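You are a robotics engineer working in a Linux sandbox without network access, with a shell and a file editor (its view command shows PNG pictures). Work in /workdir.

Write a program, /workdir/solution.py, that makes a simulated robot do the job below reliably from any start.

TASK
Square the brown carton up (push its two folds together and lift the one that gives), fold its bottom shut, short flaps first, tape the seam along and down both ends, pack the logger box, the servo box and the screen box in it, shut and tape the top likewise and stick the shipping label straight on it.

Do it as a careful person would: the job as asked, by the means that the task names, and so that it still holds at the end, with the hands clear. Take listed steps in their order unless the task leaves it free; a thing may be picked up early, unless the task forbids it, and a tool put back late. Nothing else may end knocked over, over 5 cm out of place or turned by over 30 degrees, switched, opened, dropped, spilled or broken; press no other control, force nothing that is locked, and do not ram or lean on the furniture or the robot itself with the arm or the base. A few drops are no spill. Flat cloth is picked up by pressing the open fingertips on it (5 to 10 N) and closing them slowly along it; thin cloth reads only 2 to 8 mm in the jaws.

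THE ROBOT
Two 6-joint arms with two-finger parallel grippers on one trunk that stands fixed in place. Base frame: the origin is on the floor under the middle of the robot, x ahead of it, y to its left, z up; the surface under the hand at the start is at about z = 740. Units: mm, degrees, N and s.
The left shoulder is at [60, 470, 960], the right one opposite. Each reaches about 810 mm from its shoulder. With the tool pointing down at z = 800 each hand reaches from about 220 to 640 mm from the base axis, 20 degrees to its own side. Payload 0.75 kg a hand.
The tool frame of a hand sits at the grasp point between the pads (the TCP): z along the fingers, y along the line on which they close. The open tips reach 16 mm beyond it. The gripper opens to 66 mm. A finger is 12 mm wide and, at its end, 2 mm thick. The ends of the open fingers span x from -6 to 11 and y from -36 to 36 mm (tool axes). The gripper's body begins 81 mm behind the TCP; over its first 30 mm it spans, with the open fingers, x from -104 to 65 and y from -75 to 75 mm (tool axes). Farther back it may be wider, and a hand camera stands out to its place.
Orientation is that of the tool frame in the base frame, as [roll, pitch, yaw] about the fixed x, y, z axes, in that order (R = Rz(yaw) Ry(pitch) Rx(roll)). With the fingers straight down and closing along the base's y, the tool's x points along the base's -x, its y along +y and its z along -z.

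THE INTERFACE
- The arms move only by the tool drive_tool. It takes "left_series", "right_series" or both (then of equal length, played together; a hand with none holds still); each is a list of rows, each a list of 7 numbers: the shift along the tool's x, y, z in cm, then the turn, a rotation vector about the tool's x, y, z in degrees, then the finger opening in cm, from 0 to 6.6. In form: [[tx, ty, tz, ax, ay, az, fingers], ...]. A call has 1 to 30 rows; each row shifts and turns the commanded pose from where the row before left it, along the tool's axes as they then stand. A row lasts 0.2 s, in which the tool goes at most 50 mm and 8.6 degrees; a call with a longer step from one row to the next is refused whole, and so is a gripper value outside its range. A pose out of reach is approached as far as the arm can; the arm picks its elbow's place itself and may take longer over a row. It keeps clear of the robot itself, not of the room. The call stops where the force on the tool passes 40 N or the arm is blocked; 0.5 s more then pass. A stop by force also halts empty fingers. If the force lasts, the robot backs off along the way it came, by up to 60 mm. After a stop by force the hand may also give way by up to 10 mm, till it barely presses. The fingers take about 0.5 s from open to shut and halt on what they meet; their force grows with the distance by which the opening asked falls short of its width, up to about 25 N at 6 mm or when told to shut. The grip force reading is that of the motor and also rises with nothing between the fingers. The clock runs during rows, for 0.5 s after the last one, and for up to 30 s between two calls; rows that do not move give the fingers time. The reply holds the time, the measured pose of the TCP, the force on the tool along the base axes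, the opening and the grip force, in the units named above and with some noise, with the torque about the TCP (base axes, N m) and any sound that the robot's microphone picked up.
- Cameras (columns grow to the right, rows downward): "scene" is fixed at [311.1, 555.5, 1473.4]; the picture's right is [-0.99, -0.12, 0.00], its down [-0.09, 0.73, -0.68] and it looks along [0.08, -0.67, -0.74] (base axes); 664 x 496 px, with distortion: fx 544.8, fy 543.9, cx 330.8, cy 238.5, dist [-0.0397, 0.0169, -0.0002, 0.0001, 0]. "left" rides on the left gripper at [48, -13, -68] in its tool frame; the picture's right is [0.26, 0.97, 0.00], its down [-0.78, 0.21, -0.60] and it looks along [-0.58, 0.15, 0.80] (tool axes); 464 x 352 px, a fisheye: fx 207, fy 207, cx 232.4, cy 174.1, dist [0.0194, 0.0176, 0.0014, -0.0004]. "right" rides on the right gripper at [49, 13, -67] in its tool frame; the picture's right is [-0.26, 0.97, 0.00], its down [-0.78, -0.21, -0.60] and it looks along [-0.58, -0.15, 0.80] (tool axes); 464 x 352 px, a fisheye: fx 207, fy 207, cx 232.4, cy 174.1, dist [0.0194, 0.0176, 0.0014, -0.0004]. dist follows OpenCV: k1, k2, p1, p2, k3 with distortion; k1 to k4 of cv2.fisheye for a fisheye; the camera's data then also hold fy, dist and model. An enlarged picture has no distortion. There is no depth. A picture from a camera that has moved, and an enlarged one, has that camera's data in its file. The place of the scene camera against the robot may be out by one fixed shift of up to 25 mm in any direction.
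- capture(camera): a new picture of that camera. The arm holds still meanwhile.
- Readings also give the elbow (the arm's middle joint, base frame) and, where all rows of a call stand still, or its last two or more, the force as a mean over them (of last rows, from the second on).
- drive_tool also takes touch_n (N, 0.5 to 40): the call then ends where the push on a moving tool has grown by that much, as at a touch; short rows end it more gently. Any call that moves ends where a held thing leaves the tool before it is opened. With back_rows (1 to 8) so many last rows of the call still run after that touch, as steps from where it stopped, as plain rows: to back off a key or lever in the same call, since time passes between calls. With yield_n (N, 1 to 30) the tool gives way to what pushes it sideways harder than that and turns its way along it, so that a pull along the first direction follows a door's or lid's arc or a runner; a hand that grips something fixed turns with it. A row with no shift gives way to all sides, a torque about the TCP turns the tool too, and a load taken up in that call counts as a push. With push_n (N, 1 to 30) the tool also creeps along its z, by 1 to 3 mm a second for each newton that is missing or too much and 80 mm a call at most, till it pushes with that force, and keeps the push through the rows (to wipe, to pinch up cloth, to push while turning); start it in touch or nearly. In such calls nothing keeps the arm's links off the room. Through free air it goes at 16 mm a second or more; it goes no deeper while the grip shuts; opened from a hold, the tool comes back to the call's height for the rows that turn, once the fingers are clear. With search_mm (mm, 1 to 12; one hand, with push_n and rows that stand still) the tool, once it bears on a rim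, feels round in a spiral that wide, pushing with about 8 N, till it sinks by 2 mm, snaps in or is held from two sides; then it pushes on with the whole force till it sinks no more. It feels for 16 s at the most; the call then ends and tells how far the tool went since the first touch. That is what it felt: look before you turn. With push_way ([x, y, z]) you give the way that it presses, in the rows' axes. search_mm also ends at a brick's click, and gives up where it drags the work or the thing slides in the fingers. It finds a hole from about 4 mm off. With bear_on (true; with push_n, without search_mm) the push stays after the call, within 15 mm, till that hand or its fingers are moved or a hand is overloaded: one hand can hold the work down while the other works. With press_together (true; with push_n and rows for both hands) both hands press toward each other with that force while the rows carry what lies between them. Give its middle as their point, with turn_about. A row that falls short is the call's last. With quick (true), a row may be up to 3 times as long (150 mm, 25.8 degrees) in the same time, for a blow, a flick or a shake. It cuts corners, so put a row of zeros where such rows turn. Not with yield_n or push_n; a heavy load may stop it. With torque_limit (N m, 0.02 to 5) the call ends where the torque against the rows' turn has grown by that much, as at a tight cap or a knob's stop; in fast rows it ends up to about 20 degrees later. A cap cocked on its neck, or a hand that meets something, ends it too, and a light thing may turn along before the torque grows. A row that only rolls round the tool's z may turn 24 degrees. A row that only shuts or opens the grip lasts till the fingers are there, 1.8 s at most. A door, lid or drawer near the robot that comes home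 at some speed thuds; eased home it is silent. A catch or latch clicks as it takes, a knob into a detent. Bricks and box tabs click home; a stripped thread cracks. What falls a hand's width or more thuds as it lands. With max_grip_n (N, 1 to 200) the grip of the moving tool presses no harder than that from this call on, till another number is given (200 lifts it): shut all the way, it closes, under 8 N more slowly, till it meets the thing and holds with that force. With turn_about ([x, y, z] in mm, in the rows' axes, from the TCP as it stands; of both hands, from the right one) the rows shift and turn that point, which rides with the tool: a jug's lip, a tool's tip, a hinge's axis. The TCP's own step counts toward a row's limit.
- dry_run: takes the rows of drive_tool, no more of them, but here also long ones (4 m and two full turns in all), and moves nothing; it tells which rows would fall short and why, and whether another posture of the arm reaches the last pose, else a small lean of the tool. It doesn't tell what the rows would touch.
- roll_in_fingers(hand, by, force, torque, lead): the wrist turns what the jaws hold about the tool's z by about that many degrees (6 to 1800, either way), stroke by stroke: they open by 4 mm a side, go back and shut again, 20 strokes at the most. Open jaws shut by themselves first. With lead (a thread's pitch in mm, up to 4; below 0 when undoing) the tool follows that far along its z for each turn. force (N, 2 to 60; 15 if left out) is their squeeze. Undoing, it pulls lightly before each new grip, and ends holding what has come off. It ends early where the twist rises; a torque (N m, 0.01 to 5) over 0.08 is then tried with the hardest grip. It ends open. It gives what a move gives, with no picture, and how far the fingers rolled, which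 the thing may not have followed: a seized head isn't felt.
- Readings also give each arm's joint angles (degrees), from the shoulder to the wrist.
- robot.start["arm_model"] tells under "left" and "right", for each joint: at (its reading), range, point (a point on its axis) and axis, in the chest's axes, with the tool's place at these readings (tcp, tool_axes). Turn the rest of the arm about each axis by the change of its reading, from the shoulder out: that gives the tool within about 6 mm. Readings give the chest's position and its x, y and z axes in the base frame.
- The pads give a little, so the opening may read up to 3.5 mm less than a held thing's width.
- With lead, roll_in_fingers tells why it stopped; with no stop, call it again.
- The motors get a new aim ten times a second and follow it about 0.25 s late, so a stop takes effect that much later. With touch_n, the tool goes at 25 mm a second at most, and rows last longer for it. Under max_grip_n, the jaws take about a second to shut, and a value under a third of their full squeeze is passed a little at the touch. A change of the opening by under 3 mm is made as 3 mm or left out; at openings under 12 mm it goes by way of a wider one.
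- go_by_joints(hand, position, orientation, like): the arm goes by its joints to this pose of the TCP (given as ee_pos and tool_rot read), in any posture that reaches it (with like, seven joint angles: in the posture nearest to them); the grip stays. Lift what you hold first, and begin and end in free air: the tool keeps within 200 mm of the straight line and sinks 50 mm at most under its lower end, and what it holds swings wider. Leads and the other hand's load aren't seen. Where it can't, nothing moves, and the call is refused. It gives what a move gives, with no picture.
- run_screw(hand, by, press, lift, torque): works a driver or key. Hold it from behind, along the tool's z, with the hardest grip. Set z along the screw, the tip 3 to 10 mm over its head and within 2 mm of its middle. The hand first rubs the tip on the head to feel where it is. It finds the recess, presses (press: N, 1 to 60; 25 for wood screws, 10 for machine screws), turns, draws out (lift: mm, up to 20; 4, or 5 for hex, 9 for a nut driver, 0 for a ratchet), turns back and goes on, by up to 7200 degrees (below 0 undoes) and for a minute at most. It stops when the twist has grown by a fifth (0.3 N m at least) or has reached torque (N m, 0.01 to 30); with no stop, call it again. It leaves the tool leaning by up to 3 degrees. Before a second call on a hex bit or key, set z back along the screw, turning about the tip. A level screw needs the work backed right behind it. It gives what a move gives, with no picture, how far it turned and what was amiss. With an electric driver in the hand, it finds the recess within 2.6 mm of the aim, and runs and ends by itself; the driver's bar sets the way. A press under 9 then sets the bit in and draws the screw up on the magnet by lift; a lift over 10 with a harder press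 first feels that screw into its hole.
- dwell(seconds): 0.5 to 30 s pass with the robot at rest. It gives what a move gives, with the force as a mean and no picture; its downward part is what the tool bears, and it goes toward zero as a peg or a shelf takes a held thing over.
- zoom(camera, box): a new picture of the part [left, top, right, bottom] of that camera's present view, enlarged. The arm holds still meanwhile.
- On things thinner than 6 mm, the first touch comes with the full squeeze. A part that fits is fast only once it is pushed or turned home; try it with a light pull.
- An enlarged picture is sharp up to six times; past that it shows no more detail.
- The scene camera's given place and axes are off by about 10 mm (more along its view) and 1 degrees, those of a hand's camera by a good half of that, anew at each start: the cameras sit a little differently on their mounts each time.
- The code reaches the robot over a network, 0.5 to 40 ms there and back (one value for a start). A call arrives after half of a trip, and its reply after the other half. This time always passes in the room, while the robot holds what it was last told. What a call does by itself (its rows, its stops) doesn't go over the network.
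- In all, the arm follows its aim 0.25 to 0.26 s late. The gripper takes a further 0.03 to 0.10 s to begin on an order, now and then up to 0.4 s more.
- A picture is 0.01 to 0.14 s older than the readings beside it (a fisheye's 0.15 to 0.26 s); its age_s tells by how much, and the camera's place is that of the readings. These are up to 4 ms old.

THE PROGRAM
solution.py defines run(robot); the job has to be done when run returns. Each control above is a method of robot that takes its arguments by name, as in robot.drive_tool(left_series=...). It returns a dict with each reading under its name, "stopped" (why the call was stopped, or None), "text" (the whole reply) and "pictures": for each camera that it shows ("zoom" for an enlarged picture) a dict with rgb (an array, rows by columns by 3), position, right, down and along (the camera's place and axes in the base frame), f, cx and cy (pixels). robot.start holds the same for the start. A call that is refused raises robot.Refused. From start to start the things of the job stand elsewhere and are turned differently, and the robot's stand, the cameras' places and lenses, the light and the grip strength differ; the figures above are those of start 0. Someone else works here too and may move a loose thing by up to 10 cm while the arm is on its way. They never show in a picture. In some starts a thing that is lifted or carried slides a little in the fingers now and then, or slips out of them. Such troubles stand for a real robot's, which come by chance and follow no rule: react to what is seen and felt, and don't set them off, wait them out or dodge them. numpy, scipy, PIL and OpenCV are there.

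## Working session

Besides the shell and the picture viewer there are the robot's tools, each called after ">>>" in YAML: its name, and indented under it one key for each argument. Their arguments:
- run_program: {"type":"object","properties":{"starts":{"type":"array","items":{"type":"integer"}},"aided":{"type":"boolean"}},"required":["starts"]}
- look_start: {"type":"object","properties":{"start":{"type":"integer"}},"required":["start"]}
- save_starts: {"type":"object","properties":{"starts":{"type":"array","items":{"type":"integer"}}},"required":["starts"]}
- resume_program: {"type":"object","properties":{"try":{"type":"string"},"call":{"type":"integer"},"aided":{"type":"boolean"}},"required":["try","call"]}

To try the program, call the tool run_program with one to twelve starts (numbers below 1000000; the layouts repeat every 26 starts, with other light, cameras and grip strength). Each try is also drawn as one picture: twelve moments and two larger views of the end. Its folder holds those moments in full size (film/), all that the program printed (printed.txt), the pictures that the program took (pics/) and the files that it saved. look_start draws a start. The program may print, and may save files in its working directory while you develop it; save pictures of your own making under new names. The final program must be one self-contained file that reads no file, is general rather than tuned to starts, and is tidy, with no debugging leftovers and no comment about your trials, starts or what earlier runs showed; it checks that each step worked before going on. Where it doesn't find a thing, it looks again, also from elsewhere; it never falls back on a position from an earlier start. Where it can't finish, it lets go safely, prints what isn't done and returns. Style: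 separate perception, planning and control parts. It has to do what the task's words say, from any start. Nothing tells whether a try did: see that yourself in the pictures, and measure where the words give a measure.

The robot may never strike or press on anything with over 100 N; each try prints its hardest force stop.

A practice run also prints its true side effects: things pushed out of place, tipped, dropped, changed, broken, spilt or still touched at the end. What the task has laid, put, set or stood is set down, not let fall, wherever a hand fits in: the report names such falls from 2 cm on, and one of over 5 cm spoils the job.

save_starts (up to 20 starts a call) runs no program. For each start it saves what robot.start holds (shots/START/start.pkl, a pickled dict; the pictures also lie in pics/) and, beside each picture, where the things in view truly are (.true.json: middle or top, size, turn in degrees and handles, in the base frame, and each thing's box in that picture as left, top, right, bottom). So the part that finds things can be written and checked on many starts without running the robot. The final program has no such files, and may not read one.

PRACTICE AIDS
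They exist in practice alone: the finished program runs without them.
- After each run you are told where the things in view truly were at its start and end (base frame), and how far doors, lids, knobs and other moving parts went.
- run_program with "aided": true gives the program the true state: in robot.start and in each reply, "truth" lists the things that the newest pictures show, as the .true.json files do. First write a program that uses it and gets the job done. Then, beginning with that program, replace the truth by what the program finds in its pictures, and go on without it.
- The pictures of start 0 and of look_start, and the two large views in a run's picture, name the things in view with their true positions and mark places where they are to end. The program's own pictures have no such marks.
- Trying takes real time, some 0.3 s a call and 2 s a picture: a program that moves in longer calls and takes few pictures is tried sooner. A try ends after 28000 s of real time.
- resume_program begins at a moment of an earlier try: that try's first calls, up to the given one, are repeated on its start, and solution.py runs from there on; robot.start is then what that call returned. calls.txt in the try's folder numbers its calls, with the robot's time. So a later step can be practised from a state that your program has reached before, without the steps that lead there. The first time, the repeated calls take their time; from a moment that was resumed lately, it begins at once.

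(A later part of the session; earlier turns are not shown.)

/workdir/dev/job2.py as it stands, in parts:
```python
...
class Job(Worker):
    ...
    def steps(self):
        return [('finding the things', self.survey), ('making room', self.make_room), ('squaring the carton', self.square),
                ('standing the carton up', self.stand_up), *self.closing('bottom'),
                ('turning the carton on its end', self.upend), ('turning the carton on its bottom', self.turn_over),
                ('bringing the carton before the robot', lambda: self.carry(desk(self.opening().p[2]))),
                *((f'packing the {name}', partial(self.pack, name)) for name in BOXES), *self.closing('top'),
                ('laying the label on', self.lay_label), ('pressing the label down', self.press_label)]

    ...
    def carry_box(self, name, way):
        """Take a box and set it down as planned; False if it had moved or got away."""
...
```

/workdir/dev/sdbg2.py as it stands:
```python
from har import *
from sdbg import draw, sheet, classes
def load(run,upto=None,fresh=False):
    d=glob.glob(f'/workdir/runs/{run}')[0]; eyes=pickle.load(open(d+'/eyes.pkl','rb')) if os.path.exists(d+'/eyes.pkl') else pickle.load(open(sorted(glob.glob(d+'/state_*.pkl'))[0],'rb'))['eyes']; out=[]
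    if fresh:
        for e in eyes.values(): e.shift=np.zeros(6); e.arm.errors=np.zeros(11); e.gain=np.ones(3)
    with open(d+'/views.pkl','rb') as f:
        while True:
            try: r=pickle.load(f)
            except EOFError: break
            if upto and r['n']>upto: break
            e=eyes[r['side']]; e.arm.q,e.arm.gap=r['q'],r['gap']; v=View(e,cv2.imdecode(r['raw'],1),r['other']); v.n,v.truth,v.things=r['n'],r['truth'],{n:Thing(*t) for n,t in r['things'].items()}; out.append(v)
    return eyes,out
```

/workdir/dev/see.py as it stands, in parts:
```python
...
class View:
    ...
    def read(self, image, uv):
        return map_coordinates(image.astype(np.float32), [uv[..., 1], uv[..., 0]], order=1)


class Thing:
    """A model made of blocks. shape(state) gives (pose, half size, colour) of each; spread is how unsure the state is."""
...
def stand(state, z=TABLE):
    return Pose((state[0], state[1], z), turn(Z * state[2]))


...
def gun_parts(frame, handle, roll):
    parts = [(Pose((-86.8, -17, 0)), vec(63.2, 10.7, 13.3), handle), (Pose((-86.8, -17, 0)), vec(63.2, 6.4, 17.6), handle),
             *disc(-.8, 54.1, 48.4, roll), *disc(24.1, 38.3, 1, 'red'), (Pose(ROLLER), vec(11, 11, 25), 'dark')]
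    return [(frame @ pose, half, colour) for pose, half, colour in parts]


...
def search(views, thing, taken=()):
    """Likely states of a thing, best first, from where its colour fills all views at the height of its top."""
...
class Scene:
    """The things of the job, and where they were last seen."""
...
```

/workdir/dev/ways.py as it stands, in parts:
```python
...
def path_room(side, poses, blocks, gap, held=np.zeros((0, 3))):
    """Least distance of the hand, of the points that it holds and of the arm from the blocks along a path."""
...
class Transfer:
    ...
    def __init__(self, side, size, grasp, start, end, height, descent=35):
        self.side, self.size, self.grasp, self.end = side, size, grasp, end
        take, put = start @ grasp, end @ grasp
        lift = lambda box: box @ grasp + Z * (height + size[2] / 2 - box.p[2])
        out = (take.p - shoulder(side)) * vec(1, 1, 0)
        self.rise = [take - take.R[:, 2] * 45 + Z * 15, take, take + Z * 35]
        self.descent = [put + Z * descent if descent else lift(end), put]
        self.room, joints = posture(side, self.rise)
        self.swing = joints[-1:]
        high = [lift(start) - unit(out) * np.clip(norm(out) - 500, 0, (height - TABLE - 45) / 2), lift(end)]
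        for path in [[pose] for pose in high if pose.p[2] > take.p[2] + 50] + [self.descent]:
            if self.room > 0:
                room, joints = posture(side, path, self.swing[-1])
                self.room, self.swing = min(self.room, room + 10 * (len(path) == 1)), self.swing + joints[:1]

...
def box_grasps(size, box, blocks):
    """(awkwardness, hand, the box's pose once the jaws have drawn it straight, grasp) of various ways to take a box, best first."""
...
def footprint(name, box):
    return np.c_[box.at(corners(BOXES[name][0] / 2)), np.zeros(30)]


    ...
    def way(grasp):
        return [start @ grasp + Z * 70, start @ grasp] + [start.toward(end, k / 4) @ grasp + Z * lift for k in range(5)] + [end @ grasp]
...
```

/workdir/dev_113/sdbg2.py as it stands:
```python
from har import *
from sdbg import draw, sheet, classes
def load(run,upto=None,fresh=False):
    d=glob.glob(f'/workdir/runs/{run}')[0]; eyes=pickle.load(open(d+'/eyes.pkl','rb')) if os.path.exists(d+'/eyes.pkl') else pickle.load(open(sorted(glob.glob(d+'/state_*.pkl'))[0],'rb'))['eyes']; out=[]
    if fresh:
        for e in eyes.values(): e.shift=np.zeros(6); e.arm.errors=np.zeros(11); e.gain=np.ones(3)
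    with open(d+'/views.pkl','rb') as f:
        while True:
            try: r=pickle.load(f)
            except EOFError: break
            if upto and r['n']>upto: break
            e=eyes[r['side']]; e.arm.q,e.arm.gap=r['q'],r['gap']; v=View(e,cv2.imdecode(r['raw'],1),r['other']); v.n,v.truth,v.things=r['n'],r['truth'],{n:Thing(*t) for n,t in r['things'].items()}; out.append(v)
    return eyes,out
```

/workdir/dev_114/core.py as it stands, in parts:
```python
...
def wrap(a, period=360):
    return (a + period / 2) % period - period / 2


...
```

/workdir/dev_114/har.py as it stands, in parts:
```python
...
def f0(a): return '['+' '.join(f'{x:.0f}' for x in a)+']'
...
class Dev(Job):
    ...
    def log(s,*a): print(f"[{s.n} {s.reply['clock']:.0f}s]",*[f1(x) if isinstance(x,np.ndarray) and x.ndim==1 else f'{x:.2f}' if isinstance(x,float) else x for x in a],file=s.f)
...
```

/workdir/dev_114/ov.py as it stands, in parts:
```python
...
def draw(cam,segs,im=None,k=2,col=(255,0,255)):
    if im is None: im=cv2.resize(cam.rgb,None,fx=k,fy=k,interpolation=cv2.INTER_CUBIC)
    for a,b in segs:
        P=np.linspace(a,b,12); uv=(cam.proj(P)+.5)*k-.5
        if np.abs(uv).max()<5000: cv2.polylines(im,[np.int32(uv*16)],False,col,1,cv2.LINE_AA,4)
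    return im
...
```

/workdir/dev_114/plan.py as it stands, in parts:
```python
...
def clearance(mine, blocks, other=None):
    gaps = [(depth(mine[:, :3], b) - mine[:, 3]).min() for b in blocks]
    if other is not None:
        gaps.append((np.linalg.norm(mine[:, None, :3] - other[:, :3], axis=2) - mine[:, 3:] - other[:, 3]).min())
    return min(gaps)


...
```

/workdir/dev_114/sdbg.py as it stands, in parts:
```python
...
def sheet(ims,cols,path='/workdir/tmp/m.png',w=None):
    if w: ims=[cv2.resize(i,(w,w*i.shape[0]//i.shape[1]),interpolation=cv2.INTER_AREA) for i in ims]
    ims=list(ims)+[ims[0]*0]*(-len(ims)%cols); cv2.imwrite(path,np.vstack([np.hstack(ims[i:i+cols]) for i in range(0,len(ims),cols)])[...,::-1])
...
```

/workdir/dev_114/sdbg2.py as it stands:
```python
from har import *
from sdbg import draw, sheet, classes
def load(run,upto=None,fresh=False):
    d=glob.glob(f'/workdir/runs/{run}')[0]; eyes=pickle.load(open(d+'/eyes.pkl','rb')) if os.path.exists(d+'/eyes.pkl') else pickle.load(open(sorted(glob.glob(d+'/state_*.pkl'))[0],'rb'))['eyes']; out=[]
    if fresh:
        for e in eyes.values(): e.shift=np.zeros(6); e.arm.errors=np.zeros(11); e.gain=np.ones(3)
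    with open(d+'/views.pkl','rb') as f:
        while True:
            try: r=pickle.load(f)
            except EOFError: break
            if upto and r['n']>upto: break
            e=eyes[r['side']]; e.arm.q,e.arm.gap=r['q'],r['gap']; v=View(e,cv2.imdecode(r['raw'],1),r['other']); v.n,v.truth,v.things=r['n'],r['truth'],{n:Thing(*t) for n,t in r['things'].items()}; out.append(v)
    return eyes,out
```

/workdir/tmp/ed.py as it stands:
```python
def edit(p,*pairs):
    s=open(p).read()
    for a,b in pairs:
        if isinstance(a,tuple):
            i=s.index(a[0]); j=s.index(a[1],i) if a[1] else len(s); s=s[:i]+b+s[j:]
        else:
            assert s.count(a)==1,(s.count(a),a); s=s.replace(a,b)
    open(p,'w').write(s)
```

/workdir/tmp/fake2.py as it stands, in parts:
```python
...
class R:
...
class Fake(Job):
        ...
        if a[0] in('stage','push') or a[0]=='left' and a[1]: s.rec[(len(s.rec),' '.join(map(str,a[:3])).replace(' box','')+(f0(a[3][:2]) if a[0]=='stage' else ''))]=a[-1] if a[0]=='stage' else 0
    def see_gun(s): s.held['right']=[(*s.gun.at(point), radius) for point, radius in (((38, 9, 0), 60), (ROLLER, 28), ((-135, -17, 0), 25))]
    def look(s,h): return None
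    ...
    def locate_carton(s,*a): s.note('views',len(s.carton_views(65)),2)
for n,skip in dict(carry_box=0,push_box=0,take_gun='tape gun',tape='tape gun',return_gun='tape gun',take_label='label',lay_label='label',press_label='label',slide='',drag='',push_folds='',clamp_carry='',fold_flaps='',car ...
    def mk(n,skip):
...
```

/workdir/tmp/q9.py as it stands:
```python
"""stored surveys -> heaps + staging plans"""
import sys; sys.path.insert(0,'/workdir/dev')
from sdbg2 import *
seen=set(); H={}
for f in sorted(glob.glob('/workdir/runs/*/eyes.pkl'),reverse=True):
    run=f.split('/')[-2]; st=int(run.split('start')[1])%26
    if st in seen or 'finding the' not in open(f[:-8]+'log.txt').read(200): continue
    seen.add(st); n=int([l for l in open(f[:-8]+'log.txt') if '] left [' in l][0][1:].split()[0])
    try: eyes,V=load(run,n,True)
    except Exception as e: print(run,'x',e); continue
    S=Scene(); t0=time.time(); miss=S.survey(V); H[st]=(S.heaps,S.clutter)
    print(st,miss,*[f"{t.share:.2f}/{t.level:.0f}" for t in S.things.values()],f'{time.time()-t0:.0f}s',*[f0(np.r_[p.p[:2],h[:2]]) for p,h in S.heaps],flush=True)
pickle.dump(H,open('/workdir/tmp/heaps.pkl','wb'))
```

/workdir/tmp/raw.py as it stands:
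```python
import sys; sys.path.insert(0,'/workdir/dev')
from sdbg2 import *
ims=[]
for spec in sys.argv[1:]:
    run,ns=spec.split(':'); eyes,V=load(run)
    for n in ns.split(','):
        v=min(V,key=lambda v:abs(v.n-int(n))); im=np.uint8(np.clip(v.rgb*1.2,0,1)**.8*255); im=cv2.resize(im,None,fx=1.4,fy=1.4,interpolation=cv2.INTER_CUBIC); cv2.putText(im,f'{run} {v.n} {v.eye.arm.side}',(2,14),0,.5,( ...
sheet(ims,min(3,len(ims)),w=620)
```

```bash
cd /workdir; for d in runs/1[01][0-9]_start*; do if [ -f $d/log.txt ]; then grep -E "\] (stage|push) logger" $d/log.txt | sed "s|^|${d#runs/} |" | cut -c1-130 | head -3; fi; done | awk '{split($1,a,"start"); print a[2]%26, $0}' | sort -n | cut -c1-140 | head -50
```

```text
0 106_start26 [94 116s] stage logger box left [400.0 460.0 760.0] room 47.98 tilt 8.00 2
0 113_start52 [90 114s] stage logger box left [430.0 460.0 760.0] room 48.08 tilt 8.00 2
0 114_start52 [94 117s] stage logger box left [430.0 460.0 760.0] room 48.48 tilt 8.00 2
1 106_start27 [66 76s] stage logger box left [370.0 430.0 760.0] room 44.53 tilt 0.00 2
3 106_start29 [66 74s] stage logger box left [460.0 430.0 760.0] room 21.65 tilt 40.00 4
3 113_start55 [66 76s] stage logger box left [520.0 460.0 760.0] room 14.13 tilt 40.00 4
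3 113_start55 [99 129s] stage logger box left [550.0 460.0 760.0] room 14.13 tilt 40.00 4
4 106_start30 [66 75s] stage logger box left [370.0 430.0 760.0] room 44.53 tilt 0.00 2
4 113_start56 [66 75s] stage logger box left [370.0 430.0 760.0] room 44.53 tilt 0.00 2
4 114_start56 [66 74s] stage logger box left [370.0 430.0 760.0] room 44.53 tilt 0.00 2
5 115_start109 [66 74s] stage logger box left [400.0 430.0 760.0] room 48.26 tilt 0.00 2
6 115_start110 [66 76s] stage logger box left [520.0 430.0 760.0] room 48.95 tilt 0.00 4
7 106_start33 [66 74s] stage logger box left [460.0 430.0 760.0] room 56.42 tilt 0.00 2
8 113_start60 [66 76s] stage logger box left [370.0 430.0 760.0] room 44.53 tilt 0.00 2
8 114_start60 [66 76s] stage logger box left [370.0 430.0 760.0] room 44.53 tilt 0.00 2
9 106_start35 [92 114s] stage logger box left [460.0 430.0 760.0] room 25.39 tilt 40.00 4
9 114_start87 [94 118s] stage logger box left [460.0 430.0 760.0] room 25.39 tilt 40.00 4
10 115_start114 [142 174s] stage logger box left [490.0 520.0 760.0] room 59.01 tilt 0.00 2
10 115_start114 [154 195s] stage logger box left [490.0 520.0 760.0] room 59.01 tilt 0.00 2
10 115_start114 [92 115s] stage logger box left [520.0 520.0 760.0] room 22.15 tilt 21.48 4
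11 113_start63 [66 76s] stage logger box left [460.0 430.0 760.0] room 50.59 tilt 0.00 2
11 114_start63 [66 75s] stage logger box left [460.0 430.0 760.0] room 50.55 tilt 0.00 2
12 115_start116 [67 77s] stage logger box left [340.0 430.0 760.0] room 41.00 tilt 0.00 2
12 115_start116 [73 90s] stage logger box left [400.0 430.0 760.0] room 48.26 tilt 0.00 2
13 106_start39 [66 76s] stage logger box left [460.0 430.0 760.0] room 56.42 tilt 0.00 2
13 113_start65 [66 75s] stage logger box left [460.0 430.0 760.0] room 56.42 tilt 0.00 2
14 115_start118 [115 147s] stage logger box left [550.0 520.0 760.0] room 13.80 tilt 40.00 4
15 115_start119 [66 75s] stage logger box left [400.0 430.0 760.0] room 48.26 tilt 0.00 2
16 114_start68 [66 74s] stage logger box left [370.0 430.0 760.0] room 44.53 tilt 0.00 4
17 115_start121 [66 76s] stage logger box left [370.0 430.0 760.0] room 44.53 tilt 0.00 2
21 106_start47 [66 74s] stage logger box left [370.0 430.0 760.0] room 22.97 tilt 10.00 2
21 113_start73 [66 74s] stage logger box left [370.0 430.0 760.0] room 22.97 tilt 10.00 2
21 114_start73 [66 74s] stage logger box left [370.0 430.0 760.0] room 22.97 tilt 10.00 2
25 114_start77 [66 75s] stage logger box left [460.0 430.0 760.0] room 56.42 tilt 0.00 2
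```

```bash
cd /workdir; cp -r dev dev_115; python - <<'E'
import sys; sys.path.insert(0,'tmp')
from ed import edit
edit('dev/ways.py',("self.side, self.size, self.grasp, self.end = side, size, grasp, end","self.side, self.size, self.grasp, self.end = side, size, grasp, end\n        self.height = height - TABLE #dbg"))
edit('tmp/fake2.py',("    def see_gun(s)","    def carry_box(s,name,way):\n        s.rec[(len(s.rec),f'{name[:3]} off{way.grasp.p[0]:.0f} h{way.height:.0f} t{np.degrees(np.arccos(-way.rise[1].R[2, 2])):.0f} from{f0(s.box(name).p[:2])} room')]=way.room; return Job.carry_box(s,name,way)\n    def see_gun(s)"),("for n,skip in dict(carry_box=0,","for n,skip in dict(" ))
E
(python tmp/q9.py >/dev/null 2>&1; python tmp/fake2.py 0 1 2 3 4 5 6 7 8 9 10 11 12 > tmp/f_a.txt & python tmp/fake2.py 13 14 15 16 17 18 19 20 21 22 23 24 25 > tmp/f_b.txt; wait) > /dev/null 2>&1 &
ls runs/115_start119 | head -30; tmp/L 119 "packing the screen" 30 170
```

```text
calls.txt
eyes.pkl
film
film.png
key_1.pkl
key_10.pkl
key_11.pkl
key_2.pkl
key_3.pkl
key_4.pkl
key_5.pkl
key_6.pkl
key_7.pkl
key_8.pkl
key_9.pkl
key_gun481.pkl
log.txt
pics
printed.txt
solution.py
state_1.pkl
state_10.pkl
state_11.pkl
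state_2.pkl
state_3.pkl
state_4.pkl
state_5.pkl
state_6.pkl
state_7.pkl
state_8.pkl
[666] ===== packing the screen box
[671]   see screen box [551.2 -167.5 33.2] share 0.00 
[673]   in carton [0 0 0] 0.00
[673]   see screen box [551.2 -167.5 33.2] share 0.00 
[676] left ['screen box']
[676] left ['screen box']
[676] left ['screen box']
[676] RETRY the screen box does not go into the carton
[694]   see carton [328.3 1.3 0 91.1 0.9 0.4 -0.4 -0.2] share 0.92 
[694] overlaid 787.30 [328.3 1.3 0 91.1 0.9 0.4 2.4 9.8]
[700]   see carton [328.4 1.8 0.1 91.1 1.2 -0.1 -0.3 0.3] share 0.89 
[700] left ['screen box']
[700] left ['screen box']
[700] left ['screen box']
[700] left ['screen box']
[700] RETRY the screen box does not go into the carton
[716]   see carton [328.4 1.8 0.1 91.1 1.2 -0.1 -0.3 0.3] share 0.89 
[716] overlaid 787.30 [328.4 1.8 0.1 91.1 1.2 0 0 10.3]
[722]   see carton [328.3 1.9 0.1 91.3 1.2 -0.2 -0.3 0.3] share 0.91 
[722] left ['screen box']
[722] left ['screen box']
[722] left ['screen box']
[722] left ['screen box']
[722] RETRY the screen box does not go into the carton
[738]   see carton [328.3 1.9 0.1 91.3 1.2 -0.2 -0.3 0.3] share 0.91 
[738] overlaid 787.30 [328.3 1.9 0.1 91.3 1.2 0 0 10.3]
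[744]   see carton [328.2 1.7 0 91.2 1.2 0.3 -0.5 0.4] share 0.90 
[744] left ['screen box']
[744] left ['screen box']
[744] left ['screen box']
```

```bash
cd /workdir; python tmp/raw.py 115_start119:671,676; tmp/L 119 "===== making" 40 150 | grep -v -E "enter|beside|clamped|carried" | head -30
```

```text
[66] ===== making room
[66] stage logger box left [400 430 760] room 48.26 tilt 0.00 2
[69]   see logger box [381.5 202.9 31] share 0.76 
[76] at box | L [382 202 781] e[0 -1 0 -0 0 0] F[0 -1 -2] g66
[77] gap 54.40 9.90
[83] put | L [400 431 782] e[-0 1 1 -0 0 -0] F[-4 -1 -3] g54
[87]   see logger box [399.9 431.3 -7.1] share 0.98 
[87] left []
[87] slide True 25.00
[87] grips [-122.7 0 12.9] [0.7 0 -0.7] [267.5 0 20] [-0.9 0 0.3]
[96]   see carton [414.4 -55.7 -89.9 2.3] share 1.00 
[122]   see carton [324 80 -90 2.5] share 0.23 
[122] overlaid 746.00 [404 -70.4 -83.8 2.5]
[129]   see carton [399.6 -66.4 -83.2 2.5] share 0.99 
[129] left []
[129] slide False 22.00
[134]   see carton [397.8 -65.6 -82.7 2.5] share 1.00 
[137] dragged | R [378 -76 767] e[2 3 4 0 -0 0] F[-3 -14 12] g51
[144]   see carton [371.3 -1.2 -82.6 2.5] share 0.96 
[144] left []
[144] slide True 25.00
[144] grips [-122.7 0 12.9] [0.7 0 -0.7] [271.5 0 20] [0.9 0 -0.3]
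[153]   see carton [370.1 -0.1 -82 2.4] share 0.92 
[171]   see carton [326.6 78.1 -90 2.6] share 0.98 
[171] stage screen box right [550 -170 755] room 21.45 tilt 24.25 2
[176]   see screen box [604.7 -81.8 96] share 1.00 
[178] at box | R [605 -104 769] e[0 0 -1 -0 -0 -0] F[5 2 -2] g66
[179] gap 53.20 9.30
[187] put | R [532 -180 771] e[1 2 1 0 -0 0] F[5 3 -1] g49
[191]   see screen box [551.9 -166.5 33.2] share 1.00 
```

View /workdir/tmp/m.png

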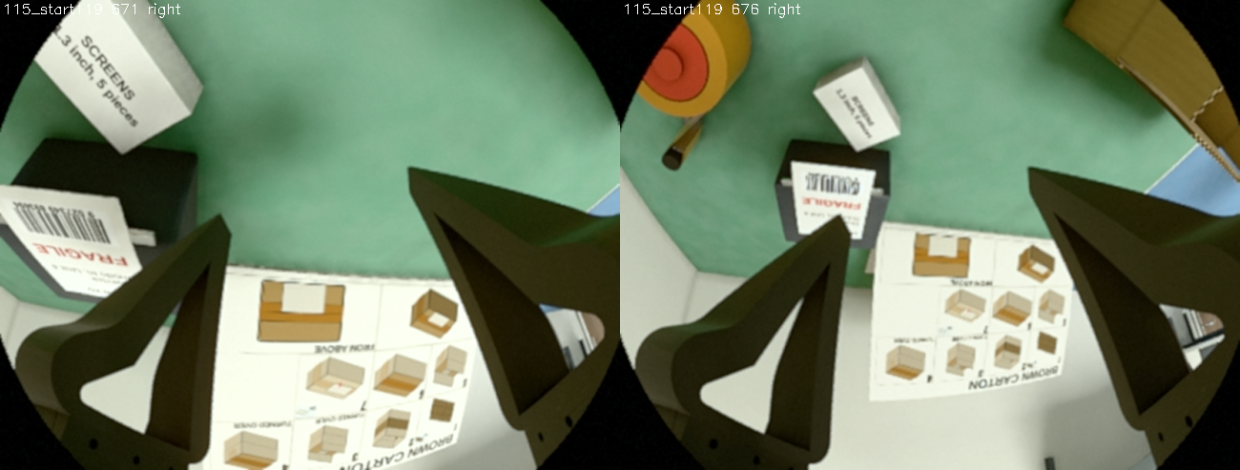

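```bash
cd /workdir; cat > tmp/p10.py <<'E'
import sys,pickle; sys.path.insert(0,'/workdir/dev')
from har import *
d=pickle.load(open('/workdir/runs/115_start119/state_11.pkl','rb')); S=d['scene']
n='screen box'; S[n].state=vec(543,-265,38); box=S[n].shape(S[n].state)[-1][0]; size=BOXES[n][0]
print('label',S['label'].state,'gun',S['tape gun'].state)
blocks=S.blocks(n,'carton'); carton=S.blocks(*(k for k in S.things if k!='carton'))
print('clear',clearance(footprint(n,box),blocks))
G=box_grasps(size,box,blocks+carton); print(len(G))
for a,side,start,g in G[:8]: print(round(a),side,f0(g.p),round(np.degrees(np.arccos(-(start@g).R[2,2]))),[round(path_room(side,[start@g+Z*z],blocks,66)) for z in (0,35,70)],clearance(footprint(n,start+Z*35),blocks))
E
python tmp/p10.py
```

```text
label [ 627.1 -279.8   -0.1] gun [ 456.  -446.    10.9]
clear 4.193071888148253
21
14 right [-10 0 16] 0 [8, 5, 14] 4.193071888148253
17 right [-11 0 16] 10 [12, 7, 14] 4.193071888148253
19 right [-1 0 16] 10 [7, 7, 10] 4.193071888148253
20 right [-20 0 16] 0 [8, 5, 21] 4.193071888148253
24 right [-21 0 16] 10 [12, 9, 20] 4.193071888148253
28 right [0 0 16] 0 [7, 5, 12] 3.991337576260584
29 right [-3 0 15] 20 [10, 7, 11] 4.193071888148253
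39 right [-13 0 15] 20 [10, 8, 14] 4.193071888148253
```

```bash
cd /workdir; cat > tmp/p11.py <<'E'
import sys; sys.path.insert(0,'/workdir/dev')
from sdbg2 import *
for run in sys.argv[1:]:
    n=int([l for l in open(f'/workdir/runs/{run}/log.txt') if '] left [' in l][0][1:].split()[0])
    eyes,V=load(run,n); S=Scene(); g=S['tape gun']
    st=search(V,g); print(run,[f0(s) for s in st[:8]])
    for s in st[:8]:
        t=Thing(g.shape,s,g.spread,g.level,g.turns); sh=fit(V,[t],(10,6,4,3,2))[0]; print('  ',f0(t.state),round(sh,2),fit.last['tried'])
    sel=[v for v in V if v.eye.arm.side=='right']
    g.state=vec(*eval(os.environ.get('G','st[0]')))
    sheet([draw(v,[g]) for v in sel],3,w=400)
E
python tmp/p11.py 115_start109; cat tmp/f_a.txt tmp/f_b.txt | cut -c1-50 | wc -l
```

```text
115_start109 ['[520 -484 130]', '[448 -464 0]', '[452 -468 350]', '[516 -488 120]', '[472 -496 50]', '[500 -424 240]', '[524 -480 140]', '[528 -452 180]']
   [521 -482 134] 0.75 [597.]
   [450 -468 -3] 0.82 [748.]
   [450 -468 357] 0.82 [748.]
   [519 -485 128] 0.72 [599.]
   [468 -495 46] 0.61 [694.]
   [503 -425 233] 0.54 [766.]
   [521 -482 134] 0.75 [597.]
   [526 -451 182] 0.6 [726.]
0cat: tmp/f_a.txt: No such file or directory
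cat: tmp/f_b.txt: No such file or directory
```

View /workdir/tmp/m.png

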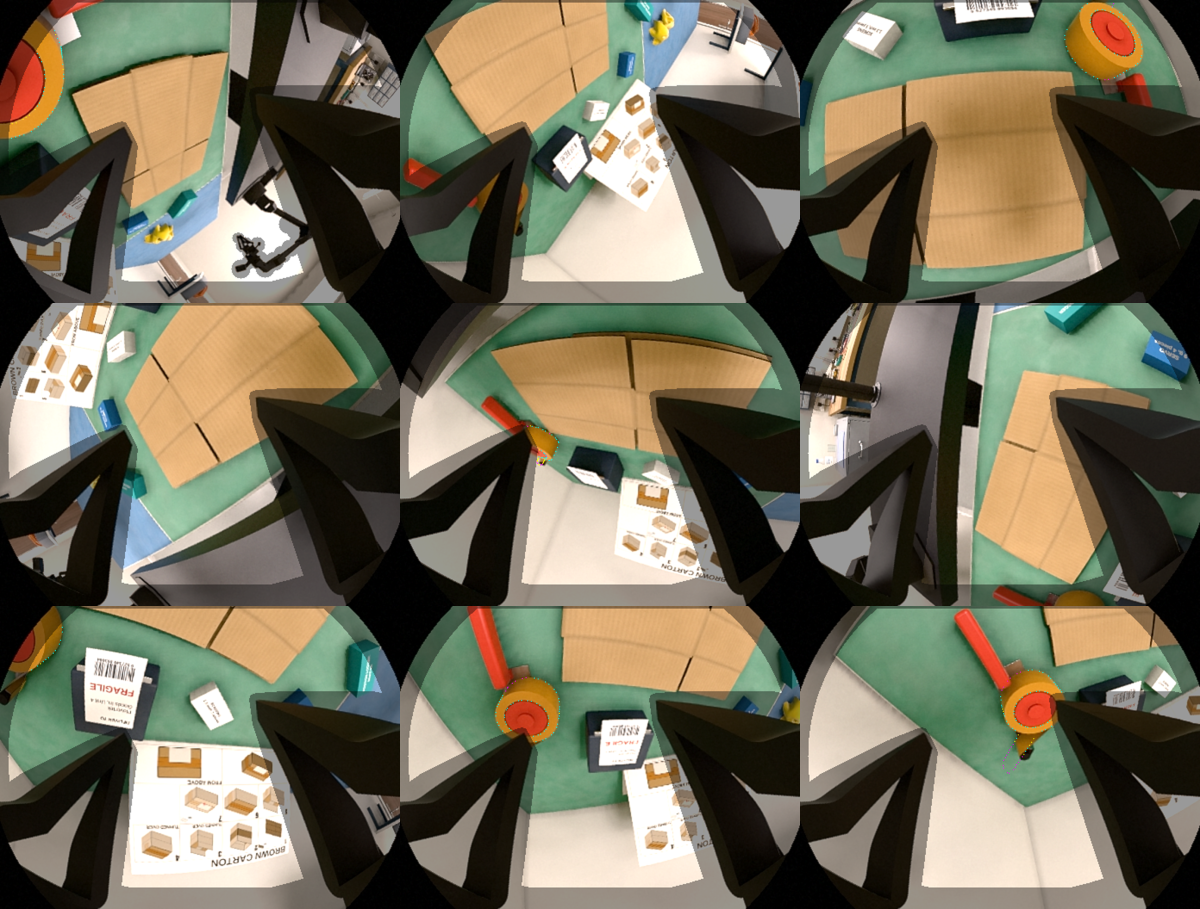

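```bash
cd /workdir; cat > tmp/p11.py <<'E'
import sys; sys.path.insert(0,'/workdir/dev')
from sdbg2 import *
seen=set()
for f in sorted(glob.glob('/workdir/runs/*/eyes.pkl'),reverse=True):
    run=f.split('/')[-2]; st=run.split('start')[1]
    if st in seen or 'finding the' not in open(f[:-8]+'log.txt').read(200): continue
    seen.add(st); n=int([l for l in open(f[:-8]+'log.txt') if '] left [' in l][0][1:].split()[0])
    try: eyes,V=load(run,n)
    except Exception: continue
    V=[v for v in V if v.eye.arm.side=='right']; out=[]
    for col in ('red','roll'):
        g=Thing(lambda s: gun_parts(stand(s, TABLE + 29), col, 'roll'), (0,0,0),(20,20,10),TABLE+50,range(0,360,10))
        S=search(V,g); g.state=S[0]; sh=fit(V,[g],(10,6,4,3,2))[0]
        w=next(s for s in S if abs(wrap(s[2]-g.state[2]))>40); t=Thing(g.shape,w,g.spread); sw=fit(V,[t],(10,6,4,3,2))[0]
        out.append(f"{col} {f0(g.state)} {sh:.2f} rank{[abs(wrap(s[2]-g.state[2]))>40 for s in S].index(True)} {sw:.2f}")
    print(st,*out,flush=True)
E
timeout 560 python tmp/p11.py; cat tmp/f_a.txt tmp/f_b.txt | cut -c1-50 | wc -l
```

```text
121 red [453 -446 10] 0.91 rank2 0.66 roll [453 -446 10] 0.90 rank1 0.57
119 red [448 -446 10] 0.85 rank2 0.67 roll [447 -446 10] 0.86 rank1 0.55
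118 red [419 -529 2] 0.88 rank2 0.69 roll [419 -529 2] 0.88 rank1 0.78
116 red [489 -519 9] 0.85 rank2 0.56 roll [489 -519 9] 0.84 rank2 0.70
114 red [453 -507 3] 0.89 rank3 0.66 roll [453 -507 3] 0.88 rank1 0.78
110 red [387 -601 4] 0.86 rank2 0.71 roll [387 -601 4] 0.85 rank1 0.52
109 red [450 -468 -3] 0.89 rank2 0.64 roll [521 -482 133] 0.84 rank1 0.88
106 red [432 -515 -2] 0.86 rank2 0.72 roll [432 -515 -2] 0.85 rank2 0.79
87 red [446 -446 10] 0.89 rank2 0.76 roll [446 -446 10] 0.87 rank1 0.76
77 red [431 -423 13] 0.79 rank2 0.58 roll [431 -423 13] 0.78 rank1 0.64
73 red [463 -453 345] 0.79 rank2 0.66 roll [463 -454 344] 0.84 rank1 0.81
68 red [546 -461 6] 0.89 rank2 0.60 roll [546 -461 6] 0.88 rank2 0.77
63 red [435 -581 2] 0.83 rank2 0.70 roll [435 -581 2] 0.83 rank1 0.50
60 red [572 -477 1] 0.85 rank2 0.64 roll [572 -477 1] 0.84 rank1 0.76
56 red [484 -478 348] 0.86 rank2 0.68 roll [484 -478 348] 0.85 rank1 0.76
52 red [454 -503 3] 0.86 rank3 0.62 roll [454 -503 3] 0.85 rank1 0.76
65 red [459 -549 35] 0.83 rank2 0.67 roll [459 -549 35] 0.83 rank1 0.63
55 red [448 -546 10] 0.88 rank2 0.73 roll [448 -546 10] 0.87 rank2 0.81
47 red [464 -454 345] 0.83 rank2 0.71 roll [464 -454 345] 0.87 rank1 0.80
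39 red [459 -549 35] 0.82 rank2 0.65 roll [459 -550 35] 0.82 rank2 0.59
35 red [448 -448 10] 0.86 rank2 0.71 roll [448 -448 10] 0.86 rank1 0.75
33 red [501 -455 17] 0.89 rank2 0.72 roll [501 -455 17] 0.88 rank2 0.73
30 red [485 -479 349] 0.87 rank2 0.66 roll [485 -479 349] 0.86 rank1 0.79
29 red [449 -547 10] 0.87 rank2 0.66 roll [449 -547 10] 0.88 rank2 0.78
27 red [550 -483 13] 0.87 rank2 0.65 roll [550 -483 13] 0.86 rank1 0.70
26 red [455 -505 3] 0.89 rank3 0.66 roll [455 -505 3] 0.88 rank1 0.79
8 red [573 -478 1] 0.84 rank2 0.64 roll [573 -478 1] 0.84 rank1 0.77
13 red [461 -551 35] 0.85 rank3 0.67 roll [461 -551 35] 0.83 rank2 0.57
0 red [456 -505 3] 0.88 rank3 0.65 roll [456 -505 3] 0.88 rank1 0.74
25 red [432 -424 13] 0.81 rank2 0.58 roll [432 -424 13] 0.81 rank2 0.65
0cat: tmp/f_a.txt: No such file or directory
cat: tmp/f_b.txt: No such file or directory
```

```bash
cd /workdir; ps aux | grep -E "q9|fake2" | head -5; cat tmp/q9.py; ls -la tmp/heaps.pkl tmp/f_*
```

```text
agent    18672  0.0  0.0   4320  2696 ?        S    22:18   0:00 grep -E q9|fake2
"""stored surveys -> heaps + staging plans"""
import sys; sys.path.insert(0,'/workdir/dev')
from sdbg2 import *
seen=set(); H={}
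for f in sorted(glob.glob('/workdir/runs/*/eyes.pkl'),reverse=True):
    run=f.split('/')[-2]; st=int(run.split('start')[1])%26
    if st in seen or 'finding the' not in open(f[:-8]+'log.txt').read(200): continue
    seen.add(st); n=int([l for l in open(f[:-8]+'log.txt') if '] left [' in l][0][1:].split()[0])
    try: eyes,V=load(run,n,True)
    except Exception as e: print(run,'x',e); continue
    S=Scene(); t0=time.time(); miss=S.survey(V); H[st]=(S.heaps,S.clutter)
    print(st,miss,*[f"{t.share:.2f}/{t.level:.0f}" for t in S.things.values()],f'{time.time()-t0:.0f}s',*[f0(np.r_[p.p[:2],h[:2]]) for p,h in S.heaps],flush=True)
pickle.dump(H,open('/workdir/tmp/heaps.pkl','wb'))
-rw-r--r-- 1 agent agent     354 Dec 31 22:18 tmp/f_a.txt
-rw-r--r-- 1 agent agent     458 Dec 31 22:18 tmp/f_b.txt
-rw-r--r-- 1 agent agent 5787794 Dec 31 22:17 tmp/heaps.pkl
```

```bash
cd /workdir; sleep 200; cat tmp/f_a.txt tmp/f_b.txt | python -c "
import sys,re
for l in sys.stdin:
    print(l.split()[0], ' | '.join(m for m in re.findall(r'(?:log|ser|scr) off[^=]*=\d+|push \w+ \w+',l) if 'h200' in m or 'h183' in m or 'h110' in m or 'h65' in m or 'h35' in m or 'push' in m).replace('from','').replace(' room',''), 'FAILED' in l)
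"; head -1 tmp/f_a.txt | cut -c1-700
```

```text
0 log off0 h110 t8 [542 143]=48 | scr off-4 h35 t30 [520 -31]=32 False
1 log off0 h35 t0 [364 184]=45 | scr off-5 h110 t40 [569 -72]=17 False
2 ser off0 h35 t0 [381 85]=47 | scr off-5 h65 t40 [584 -85]=17 False
3 log off-15 h110 t40 [556 28]=17 | ser off0 h110 t14 [569 125]=38 False
4 log off0 h35 t0 [365 207]=45 | ser off-3 h35 t21 [574 119]=38 | scr off-5 h110 t41 [638 -90]=17 False
5 log off0 h35 t0 [413 154]=48 | ser off-4 h110 t30 [567 37]=12 False
6 log off0 h110 t0 [458 80]=48 False
7 log off0 h35 t0 [454 226]=56 | scr off-25 h110 t40 [565 6]=14 | push servo left | ser off-23 h110 t40 [673 125]=17 False
8 log off0 h35 t0 [317 213]=45 | ser off0 h35 t0 [456 180]=59 | push screen left | scr off-27 h65 t50 [592 27]=27 False
9 log off-45 h110 t40 [611 29]=16 | push screen right | scr off-7 h35 t50 [678 -114]=15 False
10 log off-43 h110 t21 [610 100]=23 | scr off-15 h65 t40 [599 -87]=18 False
11 log off0 h35 t0 [448 79]=50 | ser off0 h65 t0 [322 131]=40 | push screen right | push screen right | scr off-25 h35 t40 [626 -62]=16 False
12 log off0 h35 t0 [338 125]=41 | ser off-5 h110 t40 [603 108]=14 | scr off-27 h35 t50 [590 -15]=17 False
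13 log off0 h35 t0 [416 98]=56 | ser off-5 h110 t40 [609 55]=14 | push screen right | scr off-25 h110 t40 [655 -116]=17 False
14 ser off0 h35 t0 [397 181]=47 | log off-45 h110 t40 [601 -39]=14 False
15 log off0 h35 t0 [383 202]=48 | scr off-23 h35 t24 [606 -82]=20 | push servo left | ser off-23 h110 t40 [599 26]=17 False
16 log off0 h65 t0 [290 148]=45 | ser off0 h110 t0 [522 178]=52 | scr off0 h35 t0 [393 137]=58 False
17 log off0 h35 t0 [356 210]=45 | scr off-10 h35 t14 [608 -150]=20 False
18 log off0 h65 t0 [324 138]=45 | ser off0 h35 t0 [438 222]=59 | scr off-24 h110 t30 [613 -155]=13 False
19 log off0 h35 t0 [391 125]=56 | scr off-3 h65 t20 [508 47]=39 False
20 ser off0 h35 t0 [449 152]=59 | log off-45 h110 t40 [581 -31]=13 | scr off-4 h65 t30 [583 135]=12 False
21 log off-41 h110 t10 [526 27]=23 | ser off0 h110 t0 [462 -126]=46 | scr off0 h35 t0 [450 213]=50 False
22 log off0 h35 t0 [370 219]=45 | ser off0 h65 t0 [304 68]=44 | scr off0 h110 t0 [539 197]=49 False
23 log off0 h35 t0 [322 121]=45 | scr off0 h110 t0 [492 116]=44 | ser off-5 h110 t41 [583 -35]=16 False
24 log off0 h35 t0 [387 172]=48 | ser off-20 h110 t20 [543 47]=21 | scr off-24 h110 t31 [612 -81]=13 False
25 log off0 h35 t0 [417 166]=56 | ser off-3 h35 t21 [611 165]=36 | scr off-24 h65 t30 [639 -165]=13 False
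0 0/stage logger left[400 460]=4 1/log off0 h110 t8 from[542 143] room=48 1/l:log=-15 3/stage screen right[550 -110]=2 4/scr off-4 h35 t30 from[520 -31] room=32 1/r:scr=-13 6/log off18 h185 t13 from[400 460] room=28 9/l:log=-14 8/ser off3 h185 t12 from[605 -196] room=27 10/r:lab=9 10/r:ser=-14 11/scr off12 h185 t18 from[550 -110] room=43 11/r:scr=-15 
```

```bash
cd /workdir; grep -H "in hand logger" runs/1[01]*/log.txt runs/09*/log.txt 2>/dev/null| sed 's|runs/||; s|/log.txt||' | awk '{split($1,a,"[:_]"); print}' | cut -c1-120 | grep -v "old" | tail -32; grep -H -A7 "stage logger" runs/115_start118/log.txt runs/114_start87/log.txt | cut -d: -f2- | sed 's|^runs[^[]*||' | cut -c1-170; grep -l -i "broken\|crush" runs/*/printed.txt runs/*/*.txt 2>/dev/null | head -3
```

```text
106_start39:[80 101s]   in hand logger box [0.8 -2.8 20.8] tilt 0 gap 53.60 
106_start47:[78 98s]   in hand logger box [-34.8 -0.2 25.2] tilt 0 gap 53.00 
113_start52:[106 138s]   in hand logger box [1.2 -0.5 20.1] tilt 8 gap 55.80 
113_start55:[116 158s]   in hand logger box [-24.6 -1.2 43.1] tilt 1 gap 54.00 
113_start55:[835 1127s]   in hand logger box [22.3 -0.5 18.9] tilt 1 gap 54.00 
113_start56:[78 100s]   in hand logger box [0.3 4.2 21.9] tilt 0 gap 54.10 
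113_start60:[76 99s]   in hand logger box [0.5 -0.3 22.0] tilt 1 gap 54.00 
113_start63:[81 105s]   in hand logger box [2.7 0.7 22.2] tilt 0 gap 54.00 
113_start65:[80 103s]   in hand logger box [0.1 -3.3 22.7] tilt 0 gap 54.10 
113_start65:[944 1244s]   in hand logger box [23.8 -1.0 17.7] tilt 0 gap 54.10 
113_start73:[81 104s]   in hand logger box [-34.1 -0.0 28.0] tilt 0 gap 53.90 
114_start52:[110 141s]   in hand logger box [1.4 0.3 23.0] tilt 8 gap 55.80 
114_start52:[522 727s]   in hand logger box [21.8 1.9 18.4] tilt 0 gap 54.10 
114_start56:[78 97s]   in hand logger box [1.0 3.9 21.5] tilt 0 gap 54.10 
114_start56:[543 748s]   in hand logger box [15.7 3.9 20.0] tilt 0 gap 54.10 
114_start60:[76 97s]   in hand logger box [1.5 -0.9 22.9] tilt 1 gap 54.00 
114_start60:[588 827s]   in hand logger box [19.8 0.3 17.3] tilt 1 gap 54.00 
114_start63:[80 102s]   in hand logger box [3.6 1.3 21.3] tilt 0 gap 54.00 
114_start63:[568 793s]   in hand logger box [20.3 0.7 18.8] tilt 1 gap 54.00 
114_start68:[81 101s]   in hand logger box [-3.9 -1.6 20.1] tilt 0 gap 54.10 
114_start68:[621 827s]   in hand logger box [20.5 -0.9 18.1] tilt 1 gap 54.10 
114_start73:[78 99s]   in hand logger box [-34.1 -0.2 29.1] tilt 1 gap 53.90 
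114_start73:[553 751s]   in hand logger box [21.3 0.8 18.8] tilt 0 gap 54.00 
114_start77:[82 103s]   in hand logger box [2.6 -3.0 22.4] tilt 0 gap 54.00 
114_start77:[577 795s]   in hand logger box [27.8 -2.0 16.4] tilt 0 gap 54.00 
094_start25:[56 75s]   in hand logger box [8.8 -2.3 20.9] tilt 0 gap 51.70 
094_start8:[59 79s]   in hand logger box [4.3 -0.5 20.0] tilt 0 gap 52.70 
095_start25:[74 95s]   in hand logger box [3.9 -3.2 20.9] tilt 0 gap 51.70 
095_start8:[74 95s]   in hand logger box [0.9 -0.9 20.4] tilt 0 gap 52.80 
096_start13:[75 97s]   in hand logger box [0.7 -3.1 20.4] tilt 0 gap 53.30 
096_start8:[74 95s]   in hand logger box [1.9 -0.6 19.5] tilt 0 gap 52.80 
096_start8:[611 839s]   in hand logger box [24.2 0.1 18.0] tilt 0 gap 52.50 
[115 147s] stage logger box left [550.0 520.0 760.0] room 13.80 tilt 40.00 4
[116 150s] enter left 19 [46.8 51.2 62.7 -17.6 27.9 25.5]
[120 154s]   see logger box [603.2 -40.7 146.2] share 0.98 
[128 164s] at box | L [565 -16 778] e[-0 -0 0 0 0 0] F[-2 4 -0] g66
[129 168s] gap 54.20 9.50
 the force on the tool passed its limit at 48 N (the readings are from after the stop); th
[137 178s] put | L [506 515 777] e[2 -1 -0 -0 -0 -0] F[4 1 -4] g54
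[141 182s]   see logger box [553.1 520.0 5.6] share 0.89 
--
[94 118s] stage logger box left [460.0 430.0 760.0] room 25.39 tilt 40.00 4
[95 120s] enter left 38 [30.9 46.4 72.1 36.7 29.9 -54.7]
[99 125s]   see logger box [614.3 31.4 121.4] share 1.00 err [3.3 2.4 -0.6] z760 t0
[102 129s] at box | L [591 70 778] e[1 0 1 0 -0 -0] F[7 -3 -2] g66
[103 132s] gap 54.00 11.10
 it found no way there; nothing moved
 the held thing left the tool; the commanded pose is now the measured one
 row 11 (row 11: the arm can't take that pose from this posture; short by 29.0 mm and 3.0 degrees)
```

```bash
cd /workdir; grep -E "^\[(129|13[0-7]) " runs/115_start118/log.txt | cut -c1-230; sed -n '129,136p' runs/115_start118/calls.txt | cut -c1-260; echo; grep -E "^\[(10[3-9]|11[0-9]) " runs/114_start87/log.txt | cut -c1-200 | head -20;  sed -n '103,112p' runs/114_start87/calls.txt | cut -c1-200; ls runs/115_start118/film | head -20
```

```text
[129 168s] gap 54.20 9.50
[131 170s] STOP stopped (left hand): the force on the tool passed its limit at 48 N (the readings are from after the stop); th
[137 178s] put | L [506 515 777] e[2 -1 -0 -0 -0 -0] F[4 1 -4] g54
129 167.8 s drive_tool
130 169.2 s drive_tool
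131 170.2 s go_by_joints
132 172.3 s go_by_joints
133 173.3 s go_by_joints
134 174.4 s drive_tool
135 175.5 s drive_tool
136 176.8 s drive_tool

[103 132s] gap 54.00 11.10
[105 134s] REFUSED go_by_joints : it found no way there; nothing moved
[106 139s] STOP stopped in row 12 (left hand): the held thing left the tool; the commanded pose is now the measured one
[107 142s] >> left hand out of reach, approached as far as the arm can: row 11 (row 11: the arm can't take that pose from this posture; short by 29.0 mm and 3.0 degrees)
[112 148s]   see logger box [644.3 192.6 140.7] share 0.47 err [36.3 7.6 -0.3] z794 t0
[112 148s] left ['logger box', 'servo box', 'screen box']
[112 148s] SAVED 2 call 112
[112 148s] ===== squaring the carton
[112 148s] left ['logger box', 'servo box', 'screen box']
[113 180s] enter left 39 [23.5 15.1 137.8 86.0 42.0 -51.5]
[115 184s] enter right 42 [25.7 16.4 135.1 85.6 41.6 -49.5]
103 132.2 s drive_tool
104 133.7 s drive_tool
105 134.5 s go_by_joints
106 138.6 s drive_tool
107 141.7 s drive_tool
108 143.4 s drive_tool
109 144.8 s drive_tool
110 146.8 s go_by_joints
111 147.9 s dwell
112 147.9 s capture
00_0s.png
01_48s.png
02_90s.png
03_146s.png
04_225s.png
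05_321s.png
06_501s.png
07_651s.png
08_805s.png
09_992s.png
10_1160s.png
11_1373s.png
```

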